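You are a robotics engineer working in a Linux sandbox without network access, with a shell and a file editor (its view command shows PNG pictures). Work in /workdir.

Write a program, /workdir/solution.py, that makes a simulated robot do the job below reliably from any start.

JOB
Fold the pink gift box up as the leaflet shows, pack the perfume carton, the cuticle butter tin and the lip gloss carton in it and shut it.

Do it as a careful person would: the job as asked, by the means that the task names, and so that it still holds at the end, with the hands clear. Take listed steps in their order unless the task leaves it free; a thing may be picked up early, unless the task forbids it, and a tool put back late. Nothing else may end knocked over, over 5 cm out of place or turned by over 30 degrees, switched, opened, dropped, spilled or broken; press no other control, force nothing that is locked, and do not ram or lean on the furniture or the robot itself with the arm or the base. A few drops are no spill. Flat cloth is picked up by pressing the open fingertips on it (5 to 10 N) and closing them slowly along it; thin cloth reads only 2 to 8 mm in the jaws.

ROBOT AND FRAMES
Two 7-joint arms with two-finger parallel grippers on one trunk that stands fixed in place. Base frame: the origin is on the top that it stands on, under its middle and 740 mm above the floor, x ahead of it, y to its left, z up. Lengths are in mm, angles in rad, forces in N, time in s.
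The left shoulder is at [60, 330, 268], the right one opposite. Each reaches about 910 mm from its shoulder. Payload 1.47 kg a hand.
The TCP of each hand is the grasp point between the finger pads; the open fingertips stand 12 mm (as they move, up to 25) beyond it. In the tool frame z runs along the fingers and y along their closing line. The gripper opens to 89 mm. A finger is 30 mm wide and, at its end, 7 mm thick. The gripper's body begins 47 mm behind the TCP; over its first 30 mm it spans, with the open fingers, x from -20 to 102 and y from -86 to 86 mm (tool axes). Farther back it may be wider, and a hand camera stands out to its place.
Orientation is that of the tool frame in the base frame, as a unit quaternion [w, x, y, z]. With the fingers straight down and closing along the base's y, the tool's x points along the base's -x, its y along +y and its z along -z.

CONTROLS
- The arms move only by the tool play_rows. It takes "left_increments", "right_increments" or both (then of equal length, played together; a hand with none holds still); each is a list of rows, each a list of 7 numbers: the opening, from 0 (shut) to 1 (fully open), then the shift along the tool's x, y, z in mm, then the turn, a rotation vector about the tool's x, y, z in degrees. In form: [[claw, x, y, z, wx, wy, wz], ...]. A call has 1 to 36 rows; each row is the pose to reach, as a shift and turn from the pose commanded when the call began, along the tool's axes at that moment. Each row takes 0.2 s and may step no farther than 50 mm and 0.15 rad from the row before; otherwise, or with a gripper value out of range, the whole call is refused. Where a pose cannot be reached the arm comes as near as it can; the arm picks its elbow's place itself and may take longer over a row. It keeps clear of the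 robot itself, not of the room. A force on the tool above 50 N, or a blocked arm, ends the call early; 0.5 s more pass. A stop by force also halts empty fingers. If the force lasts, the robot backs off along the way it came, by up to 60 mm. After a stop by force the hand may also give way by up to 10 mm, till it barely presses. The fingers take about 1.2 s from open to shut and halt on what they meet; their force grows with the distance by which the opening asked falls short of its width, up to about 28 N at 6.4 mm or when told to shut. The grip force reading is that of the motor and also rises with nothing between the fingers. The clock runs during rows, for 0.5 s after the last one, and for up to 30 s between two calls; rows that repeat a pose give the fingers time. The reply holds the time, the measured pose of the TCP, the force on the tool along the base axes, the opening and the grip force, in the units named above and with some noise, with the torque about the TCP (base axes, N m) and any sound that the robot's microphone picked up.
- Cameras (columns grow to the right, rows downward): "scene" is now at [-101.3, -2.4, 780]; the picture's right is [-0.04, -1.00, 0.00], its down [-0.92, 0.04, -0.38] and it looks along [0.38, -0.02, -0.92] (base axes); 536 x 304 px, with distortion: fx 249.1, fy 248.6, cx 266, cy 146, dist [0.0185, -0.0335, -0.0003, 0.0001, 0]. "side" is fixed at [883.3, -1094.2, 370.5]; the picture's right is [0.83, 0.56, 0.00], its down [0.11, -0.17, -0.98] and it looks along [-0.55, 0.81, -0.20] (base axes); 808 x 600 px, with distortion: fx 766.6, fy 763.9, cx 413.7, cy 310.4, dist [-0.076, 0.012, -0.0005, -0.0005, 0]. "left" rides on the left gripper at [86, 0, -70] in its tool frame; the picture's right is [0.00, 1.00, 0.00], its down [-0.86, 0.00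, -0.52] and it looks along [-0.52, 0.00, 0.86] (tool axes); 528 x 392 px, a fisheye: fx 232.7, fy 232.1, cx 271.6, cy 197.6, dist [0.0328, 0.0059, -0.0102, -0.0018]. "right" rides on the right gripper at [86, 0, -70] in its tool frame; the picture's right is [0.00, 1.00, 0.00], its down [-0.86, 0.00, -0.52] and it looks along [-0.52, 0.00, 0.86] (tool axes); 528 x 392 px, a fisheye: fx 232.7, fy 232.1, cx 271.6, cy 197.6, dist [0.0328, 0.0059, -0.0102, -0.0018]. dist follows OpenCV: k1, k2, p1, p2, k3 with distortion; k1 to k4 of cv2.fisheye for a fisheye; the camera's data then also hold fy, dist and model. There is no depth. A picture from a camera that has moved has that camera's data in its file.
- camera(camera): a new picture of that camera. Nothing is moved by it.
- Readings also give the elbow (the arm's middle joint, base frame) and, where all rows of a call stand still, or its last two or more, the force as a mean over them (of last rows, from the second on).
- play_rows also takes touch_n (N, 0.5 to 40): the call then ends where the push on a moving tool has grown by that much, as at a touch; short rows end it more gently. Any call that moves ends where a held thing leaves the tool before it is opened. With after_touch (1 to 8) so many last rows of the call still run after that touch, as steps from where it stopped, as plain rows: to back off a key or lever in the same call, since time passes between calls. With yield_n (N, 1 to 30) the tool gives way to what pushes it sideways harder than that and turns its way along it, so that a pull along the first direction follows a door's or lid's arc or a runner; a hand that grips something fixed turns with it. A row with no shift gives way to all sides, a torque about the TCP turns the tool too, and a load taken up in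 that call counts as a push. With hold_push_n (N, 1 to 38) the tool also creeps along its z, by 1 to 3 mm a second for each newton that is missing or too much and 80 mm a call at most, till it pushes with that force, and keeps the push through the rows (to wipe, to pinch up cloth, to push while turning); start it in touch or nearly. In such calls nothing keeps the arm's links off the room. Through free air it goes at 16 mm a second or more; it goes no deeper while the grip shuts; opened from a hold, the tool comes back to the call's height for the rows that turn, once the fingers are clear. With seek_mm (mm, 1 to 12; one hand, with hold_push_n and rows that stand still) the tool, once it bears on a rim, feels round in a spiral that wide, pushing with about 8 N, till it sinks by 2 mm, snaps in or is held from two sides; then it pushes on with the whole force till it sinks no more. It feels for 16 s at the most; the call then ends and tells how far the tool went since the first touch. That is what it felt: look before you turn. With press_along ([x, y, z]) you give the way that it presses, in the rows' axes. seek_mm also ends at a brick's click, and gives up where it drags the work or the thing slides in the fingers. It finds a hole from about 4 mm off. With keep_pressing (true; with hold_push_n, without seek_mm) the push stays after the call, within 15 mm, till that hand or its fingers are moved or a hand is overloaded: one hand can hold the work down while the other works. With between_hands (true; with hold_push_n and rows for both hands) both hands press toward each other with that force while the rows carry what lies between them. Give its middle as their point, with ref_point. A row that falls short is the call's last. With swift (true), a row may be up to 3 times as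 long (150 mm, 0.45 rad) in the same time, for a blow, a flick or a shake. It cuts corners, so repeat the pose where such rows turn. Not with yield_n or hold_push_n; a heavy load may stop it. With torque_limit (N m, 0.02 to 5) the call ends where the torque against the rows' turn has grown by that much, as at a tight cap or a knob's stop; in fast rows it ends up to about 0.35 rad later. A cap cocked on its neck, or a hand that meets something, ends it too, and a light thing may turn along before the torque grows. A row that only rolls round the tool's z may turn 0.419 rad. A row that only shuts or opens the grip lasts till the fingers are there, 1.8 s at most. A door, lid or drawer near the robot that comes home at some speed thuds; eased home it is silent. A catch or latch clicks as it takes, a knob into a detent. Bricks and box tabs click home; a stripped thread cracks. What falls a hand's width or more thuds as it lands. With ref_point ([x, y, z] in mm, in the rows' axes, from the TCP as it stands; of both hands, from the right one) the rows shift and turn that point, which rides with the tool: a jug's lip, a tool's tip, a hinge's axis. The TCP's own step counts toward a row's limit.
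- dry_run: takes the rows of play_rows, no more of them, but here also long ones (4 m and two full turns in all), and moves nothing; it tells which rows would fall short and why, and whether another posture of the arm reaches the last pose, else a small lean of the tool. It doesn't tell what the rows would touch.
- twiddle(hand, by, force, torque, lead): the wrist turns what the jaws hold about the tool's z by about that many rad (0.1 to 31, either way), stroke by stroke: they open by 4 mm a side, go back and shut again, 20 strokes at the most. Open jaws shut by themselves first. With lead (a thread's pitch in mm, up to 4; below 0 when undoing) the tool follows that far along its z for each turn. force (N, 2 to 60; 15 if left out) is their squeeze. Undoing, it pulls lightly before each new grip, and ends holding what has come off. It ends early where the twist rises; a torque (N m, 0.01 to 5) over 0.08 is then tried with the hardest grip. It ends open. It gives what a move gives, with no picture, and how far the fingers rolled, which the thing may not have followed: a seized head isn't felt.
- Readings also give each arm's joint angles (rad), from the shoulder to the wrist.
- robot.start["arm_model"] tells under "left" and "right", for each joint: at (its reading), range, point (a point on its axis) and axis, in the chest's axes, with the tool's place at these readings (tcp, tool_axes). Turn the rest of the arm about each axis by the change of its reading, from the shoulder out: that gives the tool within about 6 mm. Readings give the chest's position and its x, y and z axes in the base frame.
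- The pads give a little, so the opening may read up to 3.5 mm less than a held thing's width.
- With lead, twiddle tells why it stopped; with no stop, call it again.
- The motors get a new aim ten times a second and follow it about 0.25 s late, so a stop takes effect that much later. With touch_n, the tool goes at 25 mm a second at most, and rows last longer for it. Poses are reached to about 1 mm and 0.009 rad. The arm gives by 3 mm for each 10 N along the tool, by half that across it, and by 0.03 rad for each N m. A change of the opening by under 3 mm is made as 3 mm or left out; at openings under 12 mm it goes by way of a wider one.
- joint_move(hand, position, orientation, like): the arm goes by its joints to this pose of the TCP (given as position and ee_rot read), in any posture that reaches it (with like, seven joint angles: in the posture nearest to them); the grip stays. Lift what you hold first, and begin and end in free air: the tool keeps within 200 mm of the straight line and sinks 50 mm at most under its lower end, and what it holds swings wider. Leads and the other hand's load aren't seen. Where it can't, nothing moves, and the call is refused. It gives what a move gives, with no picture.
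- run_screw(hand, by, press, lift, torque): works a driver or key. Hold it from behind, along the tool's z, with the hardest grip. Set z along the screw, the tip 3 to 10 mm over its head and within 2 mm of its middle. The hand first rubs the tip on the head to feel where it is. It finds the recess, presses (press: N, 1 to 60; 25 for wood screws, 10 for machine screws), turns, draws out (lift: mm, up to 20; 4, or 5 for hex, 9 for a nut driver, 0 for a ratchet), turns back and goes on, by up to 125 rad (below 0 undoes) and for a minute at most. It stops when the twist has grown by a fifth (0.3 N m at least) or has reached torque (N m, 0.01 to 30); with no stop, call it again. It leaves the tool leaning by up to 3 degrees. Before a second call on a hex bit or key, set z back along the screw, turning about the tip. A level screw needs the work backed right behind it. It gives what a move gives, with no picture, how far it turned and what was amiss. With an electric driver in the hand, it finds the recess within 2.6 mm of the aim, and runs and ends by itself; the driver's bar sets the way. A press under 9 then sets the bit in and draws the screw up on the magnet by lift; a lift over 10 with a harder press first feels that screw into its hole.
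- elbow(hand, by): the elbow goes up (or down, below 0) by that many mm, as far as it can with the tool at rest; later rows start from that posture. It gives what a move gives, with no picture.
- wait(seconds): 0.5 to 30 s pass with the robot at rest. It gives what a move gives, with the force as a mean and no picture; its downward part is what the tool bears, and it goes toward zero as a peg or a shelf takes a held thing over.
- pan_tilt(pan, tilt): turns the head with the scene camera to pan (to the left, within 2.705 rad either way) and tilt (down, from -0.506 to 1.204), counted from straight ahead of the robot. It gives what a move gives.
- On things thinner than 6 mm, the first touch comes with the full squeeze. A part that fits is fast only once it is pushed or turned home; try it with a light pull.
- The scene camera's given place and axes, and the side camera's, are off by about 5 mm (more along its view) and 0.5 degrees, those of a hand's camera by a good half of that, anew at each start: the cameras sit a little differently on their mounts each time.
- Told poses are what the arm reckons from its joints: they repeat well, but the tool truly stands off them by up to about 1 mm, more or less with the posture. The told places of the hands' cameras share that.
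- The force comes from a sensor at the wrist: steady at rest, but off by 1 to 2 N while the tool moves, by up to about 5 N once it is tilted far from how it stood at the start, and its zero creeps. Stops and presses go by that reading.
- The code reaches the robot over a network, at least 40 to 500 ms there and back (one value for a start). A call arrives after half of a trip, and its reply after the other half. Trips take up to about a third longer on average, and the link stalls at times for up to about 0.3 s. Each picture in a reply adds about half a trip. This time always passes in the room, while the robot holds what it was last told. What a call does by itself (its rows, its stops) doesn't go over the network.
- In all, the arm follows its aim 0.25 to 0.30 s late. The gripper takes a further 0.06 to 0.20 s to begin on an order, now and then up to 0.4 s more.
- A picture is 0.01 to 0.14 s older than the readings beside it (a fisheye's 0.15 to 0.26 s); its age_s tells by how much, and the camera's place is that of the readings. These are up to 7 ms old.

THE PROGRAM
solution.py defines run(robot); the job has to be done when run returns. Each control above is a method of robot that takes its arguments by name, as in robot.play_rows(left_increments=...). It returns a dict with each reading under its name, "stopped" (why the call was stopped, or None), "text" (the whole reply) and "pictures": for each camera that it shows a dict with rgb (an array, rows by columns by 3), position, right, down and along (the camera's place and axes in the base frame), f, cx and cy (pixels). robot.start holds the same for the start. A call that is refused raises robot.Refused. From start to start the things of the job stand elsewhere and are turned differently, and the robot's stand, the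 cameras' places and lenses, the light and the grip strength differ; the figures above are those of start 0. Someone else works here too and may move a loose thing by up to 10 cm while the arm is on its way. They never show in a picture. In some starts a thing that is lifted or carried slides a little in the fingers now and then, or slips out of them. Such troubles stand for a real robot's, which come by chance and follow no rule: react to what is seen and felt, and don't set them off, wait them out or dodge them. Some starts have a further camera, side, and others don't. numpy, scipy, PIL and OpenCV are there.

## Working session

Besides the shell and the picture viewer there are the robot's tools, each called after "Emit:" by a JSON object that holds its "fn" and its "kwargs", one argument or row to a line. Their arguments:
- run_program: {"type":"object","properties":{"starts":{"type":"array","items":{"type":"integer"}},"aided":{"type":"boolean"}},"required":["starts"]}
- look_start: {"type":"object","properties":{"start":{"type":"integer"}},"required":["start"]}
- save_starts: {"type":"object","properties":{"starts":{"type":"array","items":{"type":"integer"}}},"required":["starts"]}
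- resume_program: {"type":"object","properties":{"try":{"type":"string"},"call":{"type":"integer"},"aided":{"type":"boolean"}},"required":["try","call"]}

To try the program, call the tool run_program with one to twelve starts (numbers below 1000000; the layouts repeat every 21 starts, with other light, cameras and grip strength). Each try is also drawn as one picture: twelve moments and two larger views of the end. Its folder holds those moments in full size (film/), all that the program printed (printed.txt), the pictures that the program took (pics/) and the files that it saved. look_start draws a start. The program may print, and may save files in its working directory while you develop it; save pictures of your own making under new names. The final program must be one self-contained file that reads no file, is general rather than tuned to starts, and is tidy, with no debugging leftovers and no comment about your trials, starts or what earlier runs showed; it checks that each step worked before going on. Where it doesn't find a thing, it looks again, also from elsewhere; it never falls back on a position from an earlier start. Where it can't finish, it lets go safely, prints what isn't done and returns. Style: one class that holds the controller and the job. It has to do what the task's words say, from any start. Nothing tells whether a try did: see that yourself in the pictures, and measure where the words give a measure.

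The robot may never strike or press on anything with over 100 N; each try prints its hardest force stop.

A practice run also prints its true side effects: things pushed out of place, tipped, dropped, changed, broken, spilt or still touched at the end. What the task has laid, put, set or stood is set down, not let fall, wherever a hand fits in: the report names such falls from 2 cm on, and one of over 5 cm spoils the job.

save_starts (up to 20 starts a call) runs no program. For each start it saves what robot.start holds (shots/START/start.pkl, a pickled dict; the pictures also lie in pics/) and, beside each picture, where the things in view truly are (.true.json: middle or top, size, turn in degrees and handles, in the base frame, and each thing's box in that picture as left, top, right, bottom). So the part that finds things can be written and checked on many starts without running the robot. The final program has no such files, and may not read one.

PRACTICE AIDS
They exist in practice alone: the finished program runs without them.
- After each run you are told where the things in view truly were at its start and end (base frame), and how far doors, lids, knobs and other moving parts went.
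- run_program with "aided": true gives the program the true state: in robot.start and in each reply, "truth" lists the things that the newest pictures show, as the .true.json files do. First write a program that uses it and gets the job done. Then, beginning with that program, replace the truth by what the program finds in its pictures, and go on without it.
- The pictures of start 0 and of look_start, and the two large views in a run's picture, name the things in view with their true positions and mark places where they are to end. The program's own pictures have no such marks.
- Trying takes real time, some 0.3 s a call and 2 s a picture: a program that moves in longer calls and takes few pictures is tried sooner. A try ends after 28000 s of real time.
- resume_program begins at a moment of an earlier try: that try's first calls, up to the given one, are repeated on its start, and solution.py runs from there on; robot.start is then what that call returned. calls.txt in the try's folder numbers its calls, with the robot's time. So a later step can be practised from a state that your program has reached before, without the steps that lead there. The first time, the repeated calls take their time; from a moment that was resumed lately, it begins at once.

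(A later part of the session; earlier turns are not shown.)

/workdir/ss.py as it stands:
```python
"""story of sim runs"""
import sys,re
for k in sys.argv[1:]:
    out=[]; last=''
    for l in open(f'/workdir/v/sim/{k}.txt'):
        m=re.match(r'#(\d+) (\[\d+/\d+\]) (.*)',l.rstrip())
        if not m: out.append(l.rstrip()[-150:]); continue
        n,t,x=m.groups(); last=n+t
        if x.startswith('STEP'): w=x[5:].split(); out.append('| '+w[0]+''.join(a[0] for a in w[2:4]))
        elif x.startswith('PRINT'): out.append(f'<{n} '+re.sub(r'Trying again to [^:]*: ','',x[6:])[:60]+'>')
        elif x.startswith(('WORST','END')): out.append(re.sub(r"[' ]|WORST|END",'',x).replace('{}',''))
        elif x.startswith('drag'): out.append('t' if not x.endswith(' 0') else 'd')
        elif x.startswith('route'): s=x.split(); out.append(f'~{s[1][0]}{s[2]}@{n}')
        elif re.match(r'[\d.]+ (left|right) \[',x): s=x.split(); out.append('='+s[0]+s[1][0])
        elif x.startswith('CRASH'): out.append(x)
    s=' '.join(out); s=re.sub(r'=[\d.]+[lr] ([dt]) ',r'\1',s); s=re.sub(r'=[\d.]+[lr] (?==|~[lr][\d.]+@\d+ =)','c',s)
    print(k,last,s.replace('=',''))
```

```bash
cd /workdir; cat src/d_see.py; cat sim.py
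```

```text
    # ---- Seeing

    def mounted(self, view, mounts):
        """A view with its camera shifted and turned on its mount."""
        axes = np.column_stack([view[key] for key in ('right', 'down', 'along')])
        shift, swing = mounts.reshape(-1, 2, 3)[CAMERAS.index(view['name'])]
        return {**view, 'position': view['told'] + axes @ shift,
                'axes': axes @ Rotation.from_rotvec(np.radians(swing)).as_matrix()}

    @staticmethod
    def blinds(camera, arms):
        """Of the balls round the post and both arms, those that may hide things from a camera."""
        return np.vstack([POST[:None if camera in HANDS else 9], *(arms[hand][16 * (hand == camera):] for hand in HANDS)])

    def view(self, camera, picture=None):
        picture = picture or self.call('camera', camera=camera)['pictures'][camera]
        balls = self.blinds(camera, {hand: self.arm(hand) for hand in HANDS})
        return self.mounted({**picture, 'name': camera, 'told': np.array(picture['position']),
                             'maps': colours(picture['rgb']), 'balls': balls}, self.mounts)

    @staticmethod
    def slopes(shape, frames, state):
        """How a shape's rims move with each number of its state."""
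        here = rim(shape, frames(state))
        return np.array([(rim(shape, frames(state + .1 * step)) - here) * 10 for step in np.eye(len(state))])

    def sight_lines(self, view, shape, frames, slopes):
        """The points of an outline that a camera has in sight, the way across it at each, how far they move that
        way with the shape's state and the cameras' mounts, and the size of a pixel there."""
        on, points, across = contour(shape, frames, view['position'])
        seen = in_sight(view, points)
        if shape is not BLANK and self.locked:
            seen &= ~covers(BLANK, box_frames(self.box_state()), view['position'], points - view['position'], .98)
        points, across, rays = points[seen], across[seen], points[seen] - view['position']
        mounts = np.zeros((len(points), len(CAMERAS), 6))
        mounts[:, CAMERAS.index(view['name'])] = -np.c_[across @ view['axes'], np.radians(cross(rays, across)) @ view['axes']]
        rates = np.c_[dot(slopes[:, on][:, seen], across).T, mounts.reshape(len(points), 6 * len(CAMERAS))]
        return points, across, rates, np.linalg.norm(rays, axis=1) / view['f']

    def fit(self, views, shape, frames, colour, state, doubt, expected=None):
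        """Adjust the state of a shape until its outline lies on the edges of a colour in the pictures.

        `expected` and `doubt` are the mean and the spread of what was known before.
        """
        count = len(state)
        expected = np.r_[state if expected is None else expected, self.mounts]
        state = np.r_[state, self.mounts]
        known = np.linalg.inv(block_diag(np.diag(np.square(doubt)), self.mount_doubt))
        for span in (16, 12, 8, 6, 4, 4, 4):
            now, slopes = frames(state[:count]), self.slopes(shape, frames, state[:count])
            rows = []
            for view in (self.mounted(view, state[count:]) for view in views):
                points, across, rates, pixel = self.sight_lines(view, shape, now, slopes)
                offsets, clear = find_edges(view, colour, points, across, span) if len(points) else (pixel, pixel)
                rows.append(np.c_[rates, offsets * pixel, clear, np.hypot(pixel * max(span / 3, EDGE_NOISE), MODEL_NOISE)])
            latest, rows = len(rows[-1]), np.vstack(rows)
            rates, (offsets, clear, noise), step = rows[:, :-3], rows[:, -3:].T, np.zeros(len(state))
            for scale in (3, 2, 1.3, 1, 1):
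                weights = clear / (1 + ((offsets - rates @ step) / scale / noise) ** 2) ** 2 / noise ** 2
                covariance = np.linalg.inv(known + rates.T * weights @ rates)
                step = covariance @ (rates.T @ (weights * offsets) + known @ (expected - state))
            state = state + step
        found = (clear > .5) & (abs(offsets - rates @ step) < noise)
        return Fit(state[:count], state[count:], covariance, found.sum() / (len(found) + 4),
                   found[len(found) - latest:].sum() / (latest + 4), len(found))

    def viewpoints(self, hand, centre):
        """Poses of a hand, beginning with the one that it has, from which its camera may see a spot on the table."""
        poses = [self.goal[hand]]
        for bearing, (out, height, lean), roll in itertools.product(
                range(0, 360, 30), ((50, 200, 0), (70, 320, 0), (170, 270, 10), (260, 230, 25), (150, 430, 0), (280, 400, 15)),
                (-70, 0, 70)):
            away = np.array([cos(bearing), sin(bearing), 0])
            R = aim((cos(bearing + roll), sin(bearing + roll)), away * lean)
            poses.append(Pose(centre * [1, 1, 0] + away * out + Z * height - R @ self.lenses[hand]['position'], R, poses[0].o))
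        return poses

    def best_view(self, shape, frames, state, covariance, wanted, taken):
        """Go where a hand's camera best brings the doubt about a shape down to what is wanted, and take a picture."""
        now, slopes, known = frames(state), self.slopes(shape, frames, state), np.linalg.inv(covariance)
        options = []
        for hand in set(HANDS) - self.busy:
            poses, lens = self.viewpoints(hand, rim(shape, now).mean(0)), self.lenses[hand]
            stack = self.stack(poses)
            costs, balls = self.arm_cost(hand, stack)
            costs += shortfall(self.gap(balls[:, :-4], self.card(10)), 45, 15)
            costs += .3 + np.linalg.norm(stack.p - stack.p[0], axis=1) / 800 + (1 - stack.R[:, :, 0] @ stack.R[0, :, 0]) / 8
            costs[0], other = 0, {OTHER[hand]: self.arm(OTHER[hand])}
            for k in np.argsort(costs)[:90]:
                eye = poses[k].p + poses[k].R @ lens['position']
                if costs[k] > 3 or any(view['name'] == hand and np.linalg.norm(view['told'] - eye) < 70 for view in taken):
                    continue
                view = {**lens, 'position': eye, 'axes': poses[k].R @ lens['axes'],
                        'balls': self.blinds(hand, {hand: balls[k], **other})}
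                *_, rates, pixel = self.sight_lines(view, shape, now, slopes)
                after = np.linalg.inv(known + rates.T * (.5 / np.hypot(pixel * EDGE_NOISE, MODEL_NOISE) ** 2) @ rates)
                excess = np.log(np.maximum(np.sqrt(np.diag(after)) / wanted, .8) / .8).sum()
                options.append((excess + .5 * costs[k], k, hand, poses[k]))
        for _, k, hand, pose in sorted(options, key=lambda option: option[:3])[:4]:
            with contextlib.suppress(Blocked):
                if k:
                    self.travel(hand, pose)
                return self.view(hand)
        return self.view('scene')

    def scan_creases(self, views, state, expected, doubt):
        """Try all angles for the creases in much doubt, and keep those at which the box covers the most pink."""
        sights, centre = [], rim(BLANK, box_frames(state)).mean(0)
        for view in views:
            ahead = unit(centre - view['position'])
            right = unit(cross(ahead, view['axes'][:, 1]))
            points = centre + grid(*[np.sinh(np.linspace(-1.5, 1.5, 70)) * 170] * 2) @ [right, cross(ahead, right), Z]
            points = points[in_sight(view, points)]
            if len(points):
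                score = (2 * ramp(view['maps']['pink'], .25, .55) - 1) * view['maps']['lit']
                sights.append((view['position'], points - view['position'], sample(score, project(view, points[None]))[0]))

        def merit(trial):
            frames = box_frames(trial)
            return (sum(score[covers(BLANK, frames, eye, rays)].sum() for eye, rays, score in sights)
                    - 6 * np.log1p(((trial - expected) / doubt) ** 2).sum())
        loose = [k for k in range(3, len(state)) if doubt[k] >= 8]
        for k in loose * min(len(loose), 2):
            angles = np.r_[state[k], expected[k], np.arange(-32, 113, 8)]
            state = max((np.where(np.arange(len(state)) == k, angle, state) for angle in angles), key=merit)
        return state

    def box_state(self):
        return np.r_[self.place, [self.folds[name] for name in CREASES]]

    def expect(self, changes):
        """Note the angle to which each of some creases is being brought, and by how much it may miss that."""
        for name, (angle, doubt) in changes.items():
            self.folds[name] = self.folds[name] if angle is None else angle
            self.doubts[name] = max(doubt, self.doubts.get(name, 0))

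    def play_in(self, crease):
        """By how much a crease may move while it is left alone."""
        firm = self.locked and crease in ('front', 'back') or crease[1] in self.locked and crease[0] != 'wing'
        return .2 if firm or abs(self.folds[crease]) < 3 else 1.5

    def look(self, within=.7, calibrate=False):
        """Find the box's place and the creases that are in doubt, from as many viewpoints as that takes.

        While the blank is flat, its pictures also tell how the cameras sit on their mounts.
        """
        expected = state = self.box_state()
        doubt = np.r_[30, 30, 15, [self.doubts.get(name, self.play_in(name)) for name in CREASES]]
        wanted = np.r_[within, within, within / 2, np.where(doubt[3:] > 4, 1.5, np.inf),
                       np.tile([.7, .7, .7, .15, .15, .15], 2) if calibrate else [np.inf] * 12, [np.inf] * 6]
        covariance, views = block_diag(np.diag(doubt ** 2), self.mount_doubt), []

        def attempt(pictures, anew):
            place = self.search_box(pictures, state, 150, state[2] + np.arange(-48, 49, 6))[0] if anew else state[:3]
            mean = np.r_[place, expected[3:]]
            start = self.scan_creases(pictures, np.r_[place, state[3:]], mean, doubt)
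            return pictures, self.fit(pictures, BLANK, box_frames, 'pink', start, doubt, mean)
        for _ in range(8):
            views.append(self.best_view(BLANK, box_frames, state, covariance, wanted, views))
            fits = [attempt(views, False)]
            if fits[0][1].latest < .6:  # The box may have been moved, even since the picture before.
                fits += [attempt(views[first:], True) for first in {0, len(views) - 1}]
            kept, fit = max(fits, key=lambda option: option[1].latest + .15 * (len(option[0]) == len(views)))
            self.note('view', views[-1]['name'], fit)
            if fit.share > .45:
                gain = np.log(np.maximum(np.diag(covariance) / wanted ** 2, 1)
                              / np.maximum(np.diag(fit.covariance) / wanted ** 2, 1)).sum()
                views, state, covariance = kept, fit.state, fit.covariance
                self.place = state[:3]
                settled = (np.diag(covariance) < wanted ** 2).all() and len(views) > (doubt[3:].max() >= 8)
                if fit.latest > .5 and (settled or gain < .5 and len(views) > 2):
                    break
        if fit.share <= .45:
            raise Failed('the box cannot be made out')
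        self.note('looked', views, expected, doubt, fit)
        self.folds.update(zip(CREASES, state[3:]))
        self.doubts = {}
        if abs(state[3:]).max() < 1:
            self.mounts, self.mount_doubt = fit.mounts, covariance[len(state):, len(state):]

    def find_table(self, views):
        """The table's top is an oblong with wood just inside its edges and none just outside. The blank lies in front."""
        shape = solid([rectangle(*TABLE)], 1, 25)
        marks = [(shape.points * [1, 1, 0] - way * 28 * shape.outs, lambda maps, way=way: way * (2 * maps['table'] - 1), 1)
                 for way in (1, -1)]
        found, score = search(views, marks, self.place, 560, np.arange(0, 180, 1.5), 16)
        self.table = self.fit(views, shape, lying(-1), 'table', found, (20, 20, 2)).state
        self.table[2] += 180 * (self.local(self.place * [1, 1, 0], self.table)[1] > 0)
        return score

    def find_leaflet(self, views):
        """The leaflet is a leaning board with pink drawings on white that faces the table's front."""
        width, depth, height = LEAFLET
        slope, length = np.degrees(np.arctan2(height, depth)), np.hypot(depth, height)

        def drawings(maps):
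            ink = ramp(maps['pink'], .3, .7)
            return np.minimum(blur(ink, 5), blur((1 - ink) * (1 - maps['wood']) * maps['lit'], 5)) * 4 - maps['wood']
        board = grid(np.linspace(-.47, .47, 12) * width, np.linspace(.04, .8, 8) * length) @ turn(X, slope).T
        around = np.vstack([grid(np.linspace(-.5, .5, 12) * width, [-12]),
                            grid([-width / 2 - 15, width / 2 + 15], np.linspace(0, 200, 6)) @ turn(X, slope).T])
        marks = [(board, drawings, 1), (around, lambda maps: maps['wood'], .4)]
        found, score = search(views, marks, self.table, TABLE[0] / 2, self.table[2] + np.arange(-30, 31, 3), 10)
        shape = solid([np.array(rectangle(width, length)) + [0, length / 2]], 1, 12)
        self.leaflet = self.fit(views, shape, lying(0, slope), 'grey', found, (12, 12, 3)).state
        return score

    def find_tray(self, views):
        """The tray is a grey oblong on the wood, with teal and purple on it."""
        def colourful(maps):
            return blur(ramp(np.maximum(maps['cuticle butter tin'], maps['lip gloss carton']), .4, .8), 2)
        length, width = TRAY
        face = grid(np.linspace(-.45, .45, 8) * length, np.linspace(-.43, .43, 4) * width, 8)
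        around = solid([rectangle(length + 28, width + 28)], 0, 25).points
        marks = [(face, lambda maps: -maps['wood'] - ramp(maps['pink'], .4, .7) * ramp(maps['lip gloss carton'], .4, .2), 2),
                 (around, lambda maps: maps['wood'], 1), (grid(np.linspace(-.42, .42, 15) * length, [0], 20), colourful, 1)]
        found, score = search(views, marks, self.table, TABLE[0] / 2 + 60, np.arange(0, 180, 6), 8)
        shape = solid([rectangle(length, width, 16)], 10, 10)
        self.tray = self.fit(views, shape, lying(), 'grey', found, (10, 10, 5)).state
        return score

    def find_room(self, views):
        """Find the table, the leaflet and the tray. Returns how well each was seen."""
        return self.find_table(views), self.find_leaflet(views), self.find_tray(views)

    def search_box(self, views, centre, distance, yaws):
        def pink(maps):
            return ramp(maps['pink'], .25, .55) - maps['wood']
        frames = box_frames(np.r_[0, 0, 0, [self.folds[name] for name in CREASES]])
        within = rim(BLANK._replace(points=BLANK.points - 8 * BLANK.outs), frames)[::2]
        around = rim(BLANK._replace(points=BLANK.points + 10 * BLANK.outs), frames)
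        around = around[(around[:, 2] < 9) & ~covers(BLANK, frames, Z * 1e4, around - Z * 1e4)][::2]
        marks = [(within, pink, 1), (around, lambda maps: -pink(maps), len(around) / len(within))]
        return search(views, marks[:1 + (len(around) > 0)], centre, distance, yaws, 8)

    def sight(self, name, view, centre, distance):
        """Whether a picture has a present's colour within a distance of `centre`. If its outline is clear, note its place."""
        def colour(maps):
            return 2 * maps[name] - 1
        present = PRESENTS[name]
        shape, frames = present_shape(present)
        top = shape.points[::2] * [1, 1, 0] + Z * (4 + present.height)
        marks = [(np.vstack([top - 4 * shape.outs[::2], top * [.5, .3, 1]]), colour, 1),
                 (top + 9 * shape.outs[::2], lambda maps: -colour(maps), .7)]
        yaws = np.arange(0, 180, 180 if present.length == present.width else 6)
        found, score = search([view], marks, centre, distance, yaws, 3)
        fit = self.fit([view], shape, frames, name, found, (4, 4, 4))
        self.note('sight', name, score, fit, view)
        if score > 1.3 and fit.share > .45:
            self.presents[name] = fit.state
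        return score > .7

    def locate(self, name):
        """Look for a present where it should be, then on the tray, in the box and between the two, then all round."""
        shape, frames = present_shape(PRESENTS[name])
        covariance = block_diag(np.diag([400., 400, 100]), self.mount_doubt)
        wanted, taken = np.r_[.6, .6, [np.inf] * 19], []
        last, between = self.hints.get(name, self.tray), (self.tray + self.place) / 2
        around = [between + shift for shift in grid((-220, 220), (-220, 220))]
        for place in (last, last, self.tray, self.place, between, *around):
            taken.append(self.best_view(shape, frames, place, covariance, wanted, taken))
            for other in PRESENTS:
                self.sight(other, taken[-1], place, 220)
            if name in self.presents:
                return
        raise Failed(f'the {name} cannot be found')

    def survey(self):
        """Find the table, the leaflet, the tray and the blank. If one is not seen, the arms move and look again."""
        views = [self.view(camera, self.reading['pictures'][camera]) for camera in CAMERAS]
        for attempt in range(4):
            for pan in np.radians([-140, -70, 0, 70, 140]):
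                self.call('pan_tilt', pan=pan, tilt=1.2)
                views.append(self.view('scene'))
            self.place, score = self.search_box(views, (100, 0), 560, np.arange(0, 360, 6))
            scores = [score, *self.find_room(views)]
            self.note('survey', scores, views)
            if np.all(np.greater(scores, (.55, .4, .25, .45))):
                break
            for hand in HANDS:
                self.stand_aside(hand, self.arm(OTHER[hand]), shun=self.goal[hand].p)
                views.append(self.view(hand))
        else:
            raise Failed('the blank, the leaflet or the tray of presents cannot be found')
        self.place = self.fit(views, BLANK, box_frames, 'pink', self.box_state(), [20, 20, 8] + [.1] * len(CREASES)).state[:3]
        self.call('pan_tilt', pan=float(np.radians(heading(self.place - [-160, 0, 0]))), tilt=1.1)
        self.look(calibrate=True)
        self.find_room([self.mounted(view, self.mounts) for view in views])

"""kinematic dry run of the whole job: python sim.py k [k..]  -> v/sim/k.txt, states v/sim/k_NNNN.pkl"""
import sys,time,json,os,traceback
from offline import *
import job
from kin import Arm
np.set_printoptions(precision=0,suppress=True,linewidth=200)
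os.makedirs('/workdir/v/sim',exist_ok=True)
class Fake:
    class Refused(Exception): pass
    def __init__(s,st):
        s.start=st; s.arm={h:Arm(st,h) for h in HANDS}; s.q={h:np.array(st[h+'_joint angles']) for h in HANDS}; s.o={h:OPEN for h in HANDS}; s.t=0; s.watch=None
        s.cmd={h:s.arm[h].fk(s.q[h])[:2] for h in HANDS}
    def reply(s,text=''):
        r=dict(text=text,stopped=None,t=s.t)
        for h in HANDS:
            p,R,P,A=s.arm[h].fk(s.q[h]); x,y,z,w=Rotation.from_matrix(R).as_quat()
            r.update({h+'_position':p,h+'_ee_rot':[w,x,y,z],h+'_opening':s.o[h],h+'_gripper_force':20*(s.o[h]<1),h+'_wrist_force':np.zeros(3),h+'_joint angles':s.q[h].tolist()})
        return r
    def play_rows(s,left_increments=None,right_increments=None,**o):
        h,rows=('left',left_increments) if left_increments else ('right',right_increments); p0,R0=s.cmd[h]; text=''
        for k,r in enumerate(rows):
            p,R=p0+R0@r[1:4],R0@Rotation.from_rotvec(np.radians(r[4:])).as_matrix(); s.o[h]=r[0]*OPEN
            s.q[h],e=s.arm[h].ik(p,R,s.q[h],it=6); s.cmd[h]=(p,R); s.t+=.2
            if k%2==0 or k==len(rows)-1: s.watch(h)
            if e>4: text='out of reach'; s.cmd[h]=s.arm[h].fk(s.q[h])[:2]; break
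        s.t+=.8; return s.reply(text)
    def wait(s,seconds): s.t+=seconds; return s.reply()
    def joint_move(s,hand,position,orientation,like):
        s.q[hand],e=s.arm[hand].ik(*s.cmd[hand],like,rest=lambda q:np.array(like)-q); s.t+=2; return s.reply()
def caller():
    f=sys._getframe(2); return f.f_code.co_name
class Sim(Packer):
    def __init__(s,k,seed=0):
        st=pickle.load(open(f'/workdir/shots/{k}/start.pkl','rb')); s.k=k; s.n=0; s.out=open(f'/workdir/v/sim/{k}.txt','w'); s.t0=time.process_time()
        super().__init__(Fake(st)); s.robot.watch=s.watch; s.reading=s.robot.reply(); s.goal={h:s.measured(h) for h in HANDS}; s.rng=np.random.default_rng(seed); s.worst={}; s.flip=0
        T=json.load(open(f'/workdir/shots/{k}/pics/000_scene.true.json'))['things']
        for c in HANDS: T+=json.load(open(f'/workdir/shots/{k}/pics/000_{c}.true.json'))['things']
        s.items={t['name']:(0,np.r_[t['centre'][:2],t['yaw']]) for t in T if t['name'] in PRESENTS}
    def say(s,*a): print(f'#{s.n} [{s.robot.t:.0f}/{time.process_time()-s.t0:.0f}]',*a,file=s.out,flush=True)
    def call(s,c,**a): s.n+=1; return super().call(c,**a)
    def true_balls(s,h):
        p,R,P,A=s.robot.arm[h].fk(s.robot.q[h]); b=s.posture(h,Pose(p,R,s.robot.o[h]))[0]; sh,el,wr=SHOULDER[h],P[3],P[4]; hub=p-R[:,2]*WRIST_BACK
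        sg=1 if h=='left' else -1; fore,up=unit(wr-el),unit(el-sh); left=np.array([-np.sin(s.robot.q[h][0]),np.cos(s.robot.q[h][0]),0]); left=unit(job.cross(Z,wr-sh))
        o4,o2,i6=[sg*a*np.sign(a@left) for a in (A[3],A[1],-A[5])]; i6=-abs(1)*sg*A[5]*np.sign(A[5]@left)
        b[16:32+1,:3]=[wr,(wr+hub)/2,wr+60*i6,wr-70*fore+55*i6,*[el+fore*d for d in (80,145,210,280)],el,el+80*o4,el+65*o4+70*fore,*[sh+up*d for d in (110,175,240)],sh-80*o2,sh-65*o2+80*up,sh][:17]
        return b
    def watch(s,h):
        b=s.true_balls(h); c=s.clearances(h,b); g=s.gap(b[13:],o:=s.true_balls(OTHER[h])); g=min(g,s.gap(b,o[13:]))
        for n,v,lim in zip(('wall','leaf','post','own','arm'),(*c[:4],g),(0,5,0,22,30)):
            if v<lim and v<s.worst.get(h[0]+n,(999,))[0]: s.worst[h[0]+n]=(int(v),s.n,*[round(float(s.robot.q[x][2]),1) for x in HANDS])
    def note(s,*a):
        if a[0]=='step':
            if s.worst: s.say('WORST',s.worst)
            s.worst={}; s.say('STEP',a[1]); s.save()
        elif a[0]=='plan' and (a[1]!='route' or a[3]>2.5): s.say(*[round(float(x),1) if isinstance(x,(float,np.floating)) else x for x in a[1:]])
    KEEP='place folds table leaflet tray goal n doubts presents hints packing_sides busy locked creased clicks caution picked items reading shunned mount_doubt'.split()
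    def save(s): pickle.dump({**{k:getattr(s,k) for k in s.KEEP},'robot':{k:getattr(s.robot,k) for k in ('q','o','cmd','t')}},open(f'/workdir/v/sim/{s.k}_{s.n:04d}.pkl','wb'))
    def load_state(s,n):
        D=pickle.load(open(f'/workdir/v/sim/{s.k}_{n:04d}.pkl','rb')); s.robot.__dict__.update(D.pop('robot')); s.__dict__.update(D)
    def view(s,camera,picture=None):
        if picture: return super().view(camera,picture)
        s.n+=1; s.robot.t+=.5; balls=s.blinds(camera,{h:s.arm(h) for h in HANDS})
        if camera=='scene': return super().view(camera,s.robot.start['pictures']['scene'])
        L,P=s.lenses[camera],s.measured(camera); ax=P.R@L['axes']; eye=P.p+P.R@L['position']
        return {**L,'position':eye,'told':eye,'axes':ax,'right':ax[:,0],'down':ax[:,1],'along':ax[:,2],'balls':balls}
    def scan_creases(s,views,state,*a): return state
    def fit(s,views,shape,frames,colour,state,doubt,expected=None):
        known=np.linalg.inv(block_diag(np.diag(np.square(doubt)),s.mount_doubt)); now,sl=frames(state),s.slopes(shape,frames,state); n=0
        for v in views:
            *_,rates,pixel=s.sight_lines(v,shape,now,sl); known=known+rates.T*(.6/np.hypot(pixel*EDGE_NOISE,MODEL_NOISE)**2)@rates; n+=len(pixel)
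        return Fit(state,s.mounts,np.linalg.inv(known),.8,.8,n)
    def survey(s):
        for n,v in ENV[s.k].items(): setattr(s,n,v[0] if n=='table' else v)
        for j,n in enumerate(PRESENTS): s.items.setdefault(n,(0,np.r_[spread(np.array([[(j-1)*75,0,0]]),s.tray)[0,:2],s.tray[2]+90]))
        s.look(calibrate=True)
    def where(s,name):
        inside,p=s.items[name]; return np.r_[spread(p[None]*[1,1,0],s.place)[0,:2],p[2]+s.place[2]] if inside else p
    def sight(s,name,view,centre,distance):
        p=s.where(name); ok=np.linalg.norm((p-centre)[:2])<distance and in_sight(view,np.array([[*p[:2],22]]))[0]
        if ok and s.items[name][0]: ok=not covers(BLANK,box_frames(s.box_state()),view['position'],np.array([[*p[:2],22]])-view['position'],.98)[0]
        if ok: s.presents[name]=p
        return ok
    def pack(s,name):
        super().pack(name); u,v=PRESENTS[name].way[-1][:2]; s.items[name]=(1,np.array([u*s.packing_sides[0],v,90.]))
    def drag(s,spots,shift,twist):
        before=s.place; super().drag(spots,shift,twist); s.place=s.place+(s.place-before)*s.rng.uniform(-.25,.15)+s.rng.normal(0,(2,2,1))
    def move(s,hand,*poses,**o):
        if 'touch_n' in o and sys._getframe(1).f_code.co_name in('touch','pick_up','set_down'):
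            g=s.goal[hand]; e=poses[0] if len(poses)>1 else g._replace(p=g.p+(poses[-1].p-g.p)*.5); super().move(hand,e); return 'touch'
        return super().move(hand,*poses,**o)
    def load(s,*a): s.n+=1
    def force(s,hand): s.flip+=10; return np.array([0,0,s.flip])
    def lift_edge(s,*a): super().lift_edge(*a); return True
    def measured(s,hand):
        P=super().measured(hand); c=sys._getframe(1).f_code.co_name
        return P._replace(o={'square_walls':3,'roll_side':9.3,'check_grip':30,'set_down':30}.get(c,P.o))
    def press(s,hand,force): super().press(hand,force); s.clicks+=2
    def shut_lid(s): super().shut_lid(); s.folds['lid']=75
    def press_lid(s): super().press_lid()
def simulate(k):
    os.system(f'rm -f /workdir/v/sim/{k}_*.pkl'); d=Sim(k); job.print=lambda *a:d.say('PRINT',*a)
    try: d.work()
    except Exception: d.say('CRASH',traceback.format_exc()[-900:])
    d.say('END',d.worst)
if __name__=='__main__':
    for k in sys.argv[1:]: simulate(int(k))
```

```bash
cd /workdir; cat src/a_base.py; python ss.py 12 | tail -30
```

```text
"""Folds the pink gift box, packs the three presents and shuts the lid.

Box frame: u runs along the floor's long side, v from the front wall to the lid, z up. Lengths are in mm and
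angles in degrees. Every step is a set of hand poses in that frame; a planner picks the hands and the place on
the table where the step can be done, and the box is looked at before and after it.
"""
import contextlib
import functools
import itertools
import re
from collections import namedtuple

import cv2
import numpy as np
from scipy.linalg import block_diag
from scipy.ndimage import grey_erosion, map_coordinates
from scipy.spatial.transform import Rotation

Pose = namedtuple('Pose', 'p R o')  # TCP position, tool axes, opening
Solid = namedtuple('Solid', 'thickness points outs plates')
Fit = namedtuple('Fit', 'state mounts covariance share latest count')  # shares of the outline in sight that were found

X, Y, Z = np.eye(3)
HANDS = ('left', 'right')
CAMERAS = (*HANDS, 'scene')
OTHER = {'left': 'right', 'right': 'left'}
SHOULDER = {'left': np.array([60., 330, 268]), 'right': np.array([60., -330, 268])}
UPPER_ARM, FOREARM, WRIST_BACK, WRIST_ASIDE = 297.7, 351.2, 247., 76.
OPEN = 88.7
CARD = 3.
LEAFLET = (420., 152., 265.)  # width, depth and height of the leaning board
TABLE, TRAY = (1220., 810.), (240., 130.)
EDGE_NOISE, MODEL_NOISE = 1.3, 1.2  # how far a seen edge may be off, in pixels, and a reckoned one, in mm

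# The presents: their size, how far down from the top their colour shows, and the way into the box. Each station of
# that way has the present's u and v, its height over the floor, its tilt toward the box's middle and its twist.
Present = namedtuple('Present', 'length width height shown way')
PRESENTS = {
    'perfume carton': Present(70, 36, 18, 1, ((-24, 0, 80, 8, 0), (-26, 2, 14, 12, 0), (-30, 6, 4, 14, 0), (-52, 10, 3, 15, 0))),
    'cuticle butter tin': Present(47, 47, 17, 7, ((17, 6, 80, 3, 0), (18, 14, 14, 3, 0), (18, 16, 4, 3, 0), (3, 22, 3, 0, 0))),
    'lip gloss carton': Present(95, 20, 17, 17, ((14, -4, 80, 4, 45), (14, -4, 29, 4, 45), (36, 0, 29, 10, 0), (54, 0, 26, 14, 0),
                                                 (54, 2, 4, 14, 0), (55, 9, 3, 14, 0))),
}

# Spots where open fingertips press on the flat blank to drag it, and to twist it (on small panels, which turn
# easily), and the share of the fingertips' way and turn that the blank follows.
DRAG_SPOTS = np.array([(0, 0, 0), (0, 85, 0), (0, 160, 0)], float)
TWIST_SPOTS = np.array([(u, v, 0) for u in (114, -114) for v in (130, 42, -42)], float)
DRAG_SHARE, TWIST_SHARE = .65, .34

# Places (x, y, yaw) of the box that the planner tries, and the cost from which it takes them all to be equally bad.
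STEPS, LATTICE, CEILING = np.array([20., 20, 15]), (36, 51), 12.
PLACES = np.indices((*LATTICE, 24)).reshape(3, -1).T * STEPS + [-60, -500, 0]

# Balls (x, y, z, radius) round the camera post, and round the room that an arm takes up over its own foot.
POST = np.array([(0, 0, 25, 52), (60, 0, 100, 32), (0, 0, 100, 40), (-85, 0, 100, 40)]
                + [(15 - .23 * z, 0, z, 30) for z in range(160, 800, 55)], float)
COLUMN = {hand: np.array([(*SHOULDER[hand][:2], z, 62 if z < 200 else 100) for z in range(30, 600, 70)])
          for hand in HANDS}

# The least and the ample clearance of an arm, each with the shortfall that costs 1: to the walls, the leaflet, the
# post, its own foot, the other arm's foot and the tray, and on its way also to the table, the box, the other hand and its arm.
CLEARANCES = np.array([(14, 3, 55, 45), (30, 15, 90, 90), (25, 11, 75, 75), (45, 10, 75, 75), (30, 15, 90, 90), (15, 8, 0, 90),
                       (45, 10, 0, 90), (25, 10, 0, 90), (30, 10, 70, 75), (55, 10, 95, 75)], float)


def _panels():
    """Panels of the blank, parents first: name -> (parent, point on the crease, way out from it, outline)."""
    def span(u, v0, v1):
        return [(-u, v0), (u, v0), (u, v1), (-u, v1)]
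    panels = {
        'floor': (None, (0, 0), (0, 0), span(93.3, -54, 54)),
        'front': ('floor', (0, -54), (0, -1), span(90, -117, -54)),
        'back': ('floor', (0, 54), (0, 1), span(90, 54, 117)),
        'lid': ('back', (0, 117), (0, 1), span(82, 117, 221.4)),
        'tuck': ('lid', (0, 221.4), (0, 1), span(82, 221.4, 278)),
    }
    ear = [(90, 57), (139, 57), (139, 98), (120, 113), (90, 113)]
    sides = {
        'front ear': ('front', 90, [(u, -v) for u, v in ear]),
        'back ear': ('back', 90, ear),
        'outer': ('floor', 93.3, [(93.3, -54), (156.3, -54), (156.3, 54), (93.3, 54)]),
        'top': ('outer', 156.3, [(156.3, -51), (163.3, -51), (163.3, 51), (156.3, 51)]),
        'inner': ('top', 163.3, [(163.3, -51), (225, -48), (225, 48), (163.3, 51)]),
        'wing': ('lid', 82, [(82, 120), (103, 128), (124, 148), (139, 175), (139, 198), (82, 217)]),
    }
    for side in (1, -1):
        for name, (parent, crease, outline) in sides.items():
            parent = (parent, side) if parent in sides else parent
            panels[name, side] = (parent, (side * crease, 0), (side, 0), [(side * u, v) for u, v in outline])
    return panels


PANELS = _panels()
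CREASES = list(PANELS)[1:]


class Failed(Exception):
    """The job cannot go on."""


class Blocked(Exception):
    """A move did not get where it was meant to."""


def dot(a, b):
    return np.einsum('...i,...i', a, b)


def cross(a, b):
    a, b = np.asarray(a), np.asarray(b)
    return a.take((1, 2, 0), -1) * b.take((2, 0, 1), -1) - a.take((2, 0, 1), -1) * b.take((1, 2, 0), -1)


def unit(v):
    v = np.asarray(v, float)
    return v / np.sqrt(dot(v, v) + 1e-18)[..., None]


def wrap(angle):
    return (angle + 180) % 360 - 180


def heading(v):
    return np.degrees(np.arctan2(v[..., 1], v[..., 0]))


def cos(angle):
    return np.cos(np.radians(angle))


def sin(angle):
    return np.sin(np.radians(angle))


def turn(axis, angle):
    """Matrix that turns about an axis, for one angle or for many."""
    skew, angle = cross(np.eye(3), unit(axis)), np.asarray(angle)[..., None, None]
    return np.eye(3) + sin(angle) * skew + (1 - cos(angle)) * skew @ skew


def shortfall(value, wanted, scale):
    """Cost that grows as a clearance falls below what is wanted."""
    return (np.maximum(np.subtract(wanted, value), 0) / scale) ** 2


def risk(gap, wanted):
    """Cost of a gap: slight where it is ample, and steep below what is wanted."""
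    return shortfall(gap, wanted, wanted / 2) + shortfall(gap, 3 * wanted, 3 * wanted)


def crowding(room, enough=np.inf):
    """Cost of the clearances in CLEARANCES' order. None needs to be more than `enough`."""
    least, steep, ample, gentle = CLEARANCES[:room.shape[-1]].T
    return (shortfall(room, np.minimum(least, enough), steep) + shortfall(room, np.minimum(ample, enough), gentle)).sum(-1)


def nearness(places, others, distance, angle):
    """For each place, about how many of the others lie within a distance and an angle of it."""
    apart = places[:, None] - np.reshape(others, (-1, 3))
    return np.exp(-np.sum((apart[..., :2] / distance) ** 2, -1) - (wrap(apart[..., 2]) / angle) ** 2).sum(1)


def aim(camera, lean=(0, 0)):
    """Axes of a tool that points down with its camera toward `camera`, its rear end leaning toward u and v."""
    z = -unit([np.tan(np.radians(lean[0])), np.tan(np.radians(lean[1])), 1])
    x = np.array([camera[0], camera[1], 0.])
    x = unit(x - z * (x @ z))
    return np.column_stack([x, cross(z, x), z])


def reach(opening):
    """How far the fingertips stand beyond the TCP."""
    return np.sqrt(55 ** 2 - (opening / 2 - 8.9) ** 2) - 29.7


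def tip_at(point, R, opening=0., x=0., y=0.):
    """Pose that brings the spot (x, y) of the fingertips' plane to `point`."""
    return Pose(np.asarray(point, float) - R @ [x, y, reach(opening)], R, opening)


def shifted(pose, by):
    return pose._replace(p=pose.p + by)


def backed(pose, distance):
    """A pose drawn back along its fingers."""
    return shifted(pose, -pose.R[..., 2] * distance)


def placed(pose, place):
    """A pose of the box frame in the base frame, for one place (x, y, yaw) of the box or for many."""
    place = np.asarray(place, float)
    B = turn(Z, place[..., 2])
    return Pose(B @ pose.p + place * [1, 1, 0], B @ pose.R, pose.o)


def spread(points, place):
    """Points of the box frame in the base frame, for one place of the box or for many."""
    place = np.asarray(place, float)
    return points @ np.swapaxes(turn(Z, place[..., 2]), -1, -2) + (place * [1, 1, 0])[..., None, :]


def slid(places, spot, shift, twist):
    """Places of the box after it has been shifted, and twisted about one of its spots."""
    twisted = places + Z * twist
    return twisted + shift + (spread(spot[None], places) - spread(spot[None], twisted))[..., 0, :]


def panel_frames(folds):
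    """Turn and shift that take each panel from the flat blank to its place at these crease angles."""
    frames = {None: (np.eye(3), np.zeros(3))}
    for name, (parent, crease, out, _) in PANELS.items():
        R, t = frames[parent]
        angle = folds.get(name, 0)
        if angle:
            hinge, fold = np.array([*crease, CARD / 2]), turn(cross([*out, 0], Z), angle)
            R, t = R @ fold, t + R @ (hinge - fold @ hinge)
        frames[name] = (R, t)
    return frames


def box_points(folds):
    """Corners, edge middles and middles of all panels."""
    points = []
    for name, (R, t) in panel_frames(folds).items():
        if name:
            corners = np.array([(u, v, CARD / 2) for u, v in PANELS[name][3]])
            points.append(np.vstack([corners, (corners + np.roll(corners, 1, 0)) / 2, corners.mean(0)]) @ R.T + t)
    points = np.vstack(points)
    return points[np.unique(np.round(points / 18), axis=0, return_index=True)[1]]


12 675[1673/270] | foldfw ddddttdtdd0.8r {rarm:(28,82,0.0,0.1),larm:(28,84,0.0,0.1)} | bendtf c0.1r | foldbw c1.2r | turnfe c0.1r {rarm:(11,205,-0.1,0.1),larm:(13,206,-0.1,0.1)} | turnbe c0.2r | turnfe c0.1l | turnbe c0.6l | bendsf 0.1l | rollsw c2.6r {rleaf:(1,378,0.3,-0.0)} | tiplb c0.2r | bendsf c0.0l | rollsw c0.9l | packpc 0.5r | packcb 0.1r | packlg 1.3r | foldtf c0.2r | foldwo c0.5l | foldwo c1.2r {rarm:(8,646,0.0,0.2),larm:(9,647,0.0,0.2)} | bringld 8.4l <669 the left arm cannot make room> | bringld 11.4l <671 the left arm cannot make room> | bringld 14.4l <672 the left arm cannot make room> | bringld 17.4l <673 the left arm cannot make room> | bringld 20.4l <674 the left arm cannot make room> <675 Stopped: could not bring the lid down. Not done: shut the bo> 
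```

```bash
cd /workdir; export OMP_NUM_THREADS=1; tail -32 v/sim/12.txt | cut -c1-200; ls v/sim | grep ^12_ | tail -8; cat trace.py
```

```text
#607 [1507/218] STEP fold a wing of the lid
#607 [1507/218] 147.4 right [ 280. -100.  -15.] None
#607 [1507/223] carry 0.8 [260. 100. -30.]
#619 [1531/224] 0.5 left [260. 100. -30.] None
#637 [1577/227] STEP fold a wing of the lid
#637 [1577/227] 377.2 right [260. 100. -30.] None
#637 [1577/233] carry 1.8 [520.  80.  45.]
#650 [1611/235] 1.2 right [520.  80.  45.] None
#650 [1611/236] carry 1.2 [520.  80.  45.]
#668 [1664/238] WORST {'rarm': (8, 646, 0.0, 0.2), 'larm': (9, 647, 0.0, 0.2)}
#668 [1664/238] STEP bring the lid down
#668 [1664/239] 8.4 left [520.  80.  45.] (-1, -10)
#668 [1664/244] carry 0.9 [420.  40. 180.]
#669 [1669/245] PRINT Trying again to bring the lid down: the left arm cannot make room
#671 [1671/245] STEP bring the lid down
#671 [1671/245] 11.4 left [520.  80.  45.] (-1, -10)
#671 [1671/250] carry 0.9 [420.  40. 180.]
#671 [1671/251] PRINT Trying again to bring the lid down: the left arm cannot make room
#672 [1671/251] STEP bring the lid down
#672 [1671/251] 14.4 left [520.  80.  45.] (-1, -10)
#672 [1671/256] carry 0.9 [420.  40. 180.]
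#672 [1671/257] PRINT Trying again to bring the lid down: the left arm cannot make room
#673 [1672/257] STEP bring the lid down
#673 [1672/257] 17.4 left [520.  80.  45.] (-1, -10)
#673 [1672/263] carry 0.9 [420.  40. 180.]
#673 [1672/263] PRINT Trying again to bring the lid down: the left arm cannot make room
#674 [1672/264] STEP bring the lid down
#674 [1672/264] 20.4 left [520.  80.  45.] (-1, -10)
#674 [1672/269] carry 0.9 [420.  40. 180.]
#674 [1672/270] PRINT Trying again to bring the lid down: the left arm cannot make room
#675 [1673/270] PRINT Stopped: could not bring the lid down. Not done: shut the box.
#675 [1673/270] END {}
12_0578.pkl
12_0607.pkl
12_0637.pkl
12_0668.pkl
12_0671.pkl
12_0672.pkl
12_0673.pkl
12_0674.pkl
"""python trace.py k n: rerun the step saved at call n of sim k, tracing each call"""
import sys
from sim import *
import sim
class T(Sim):
    def __init__(s,k):
        keep=open(f'/workdir/v/sim/{k}.txt').read(); super().__init__(k); s.out.close(); open(f'/workdir/v/sim/{k}.txt','w').write(keep); s.out=sys.stdout; s.low={}; s.steps=0
    def watch(s,h):
        super().watch(h); b,o=s.true_balls(h),s.true_balls(OTHER[h]); m,mo=[s.posture(x,Pose(*s.robot.arm[x].fk(s.robot.q[x])[:2],s.robot.o[x]))[0] for x in (h,OTHER[h])]
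        D=np.linalg.norm(b[:,None,:3]-o[:,:3],axis=-1)-b[:,None,3]-o[:,3]; D[:13,:13]=999
        if D.min()<s.low.get('g',999): s.low=dict(g=int(D.min()),balls=tuple(map(int,np.unravel_index(D.argmin(),D.shape))),model=int(s.gap(m,mo)),at=s.robot.arm[h].fk(s.robot.q[h])[0].round(),q=s.robot.q[h].round(1).tolist(),qo=s.robot.q[OTHER[h]].round(1).tolist())
    def call(s,c,**a):
        s.low={}; r=super().call(c,**a); f=sys._getframe(1); names=[]
        while f and len(names)<3:
            if f.f_code.co_name not in('move','play','follow'): names.append(f.f_code.co_name)
            f=f.f_back
        h=a.get('hand') or ('left' if 'left_increments' in a else 'right')
        print(s.n,h[0],'<'.join(names),s.measured(h).p.round(),s.low if s.low.get('g',99)<35 else '')
        return r
    def save(s): pass
    def note(s,*a):
        if a[0]=='step':
            s.steps+=1
            if s.steps>s.count: raise Stop
        super().note(*a)
if __name__=='__main__':
    d=T(int(sys.argv[1])); d.load_state(int(sys.argv[2])); d.count=int(sys.argv[3]) if sys.argv[3:] else 1; d.survey=lambda:None
    try: d.work()
    except Stop: pass
```

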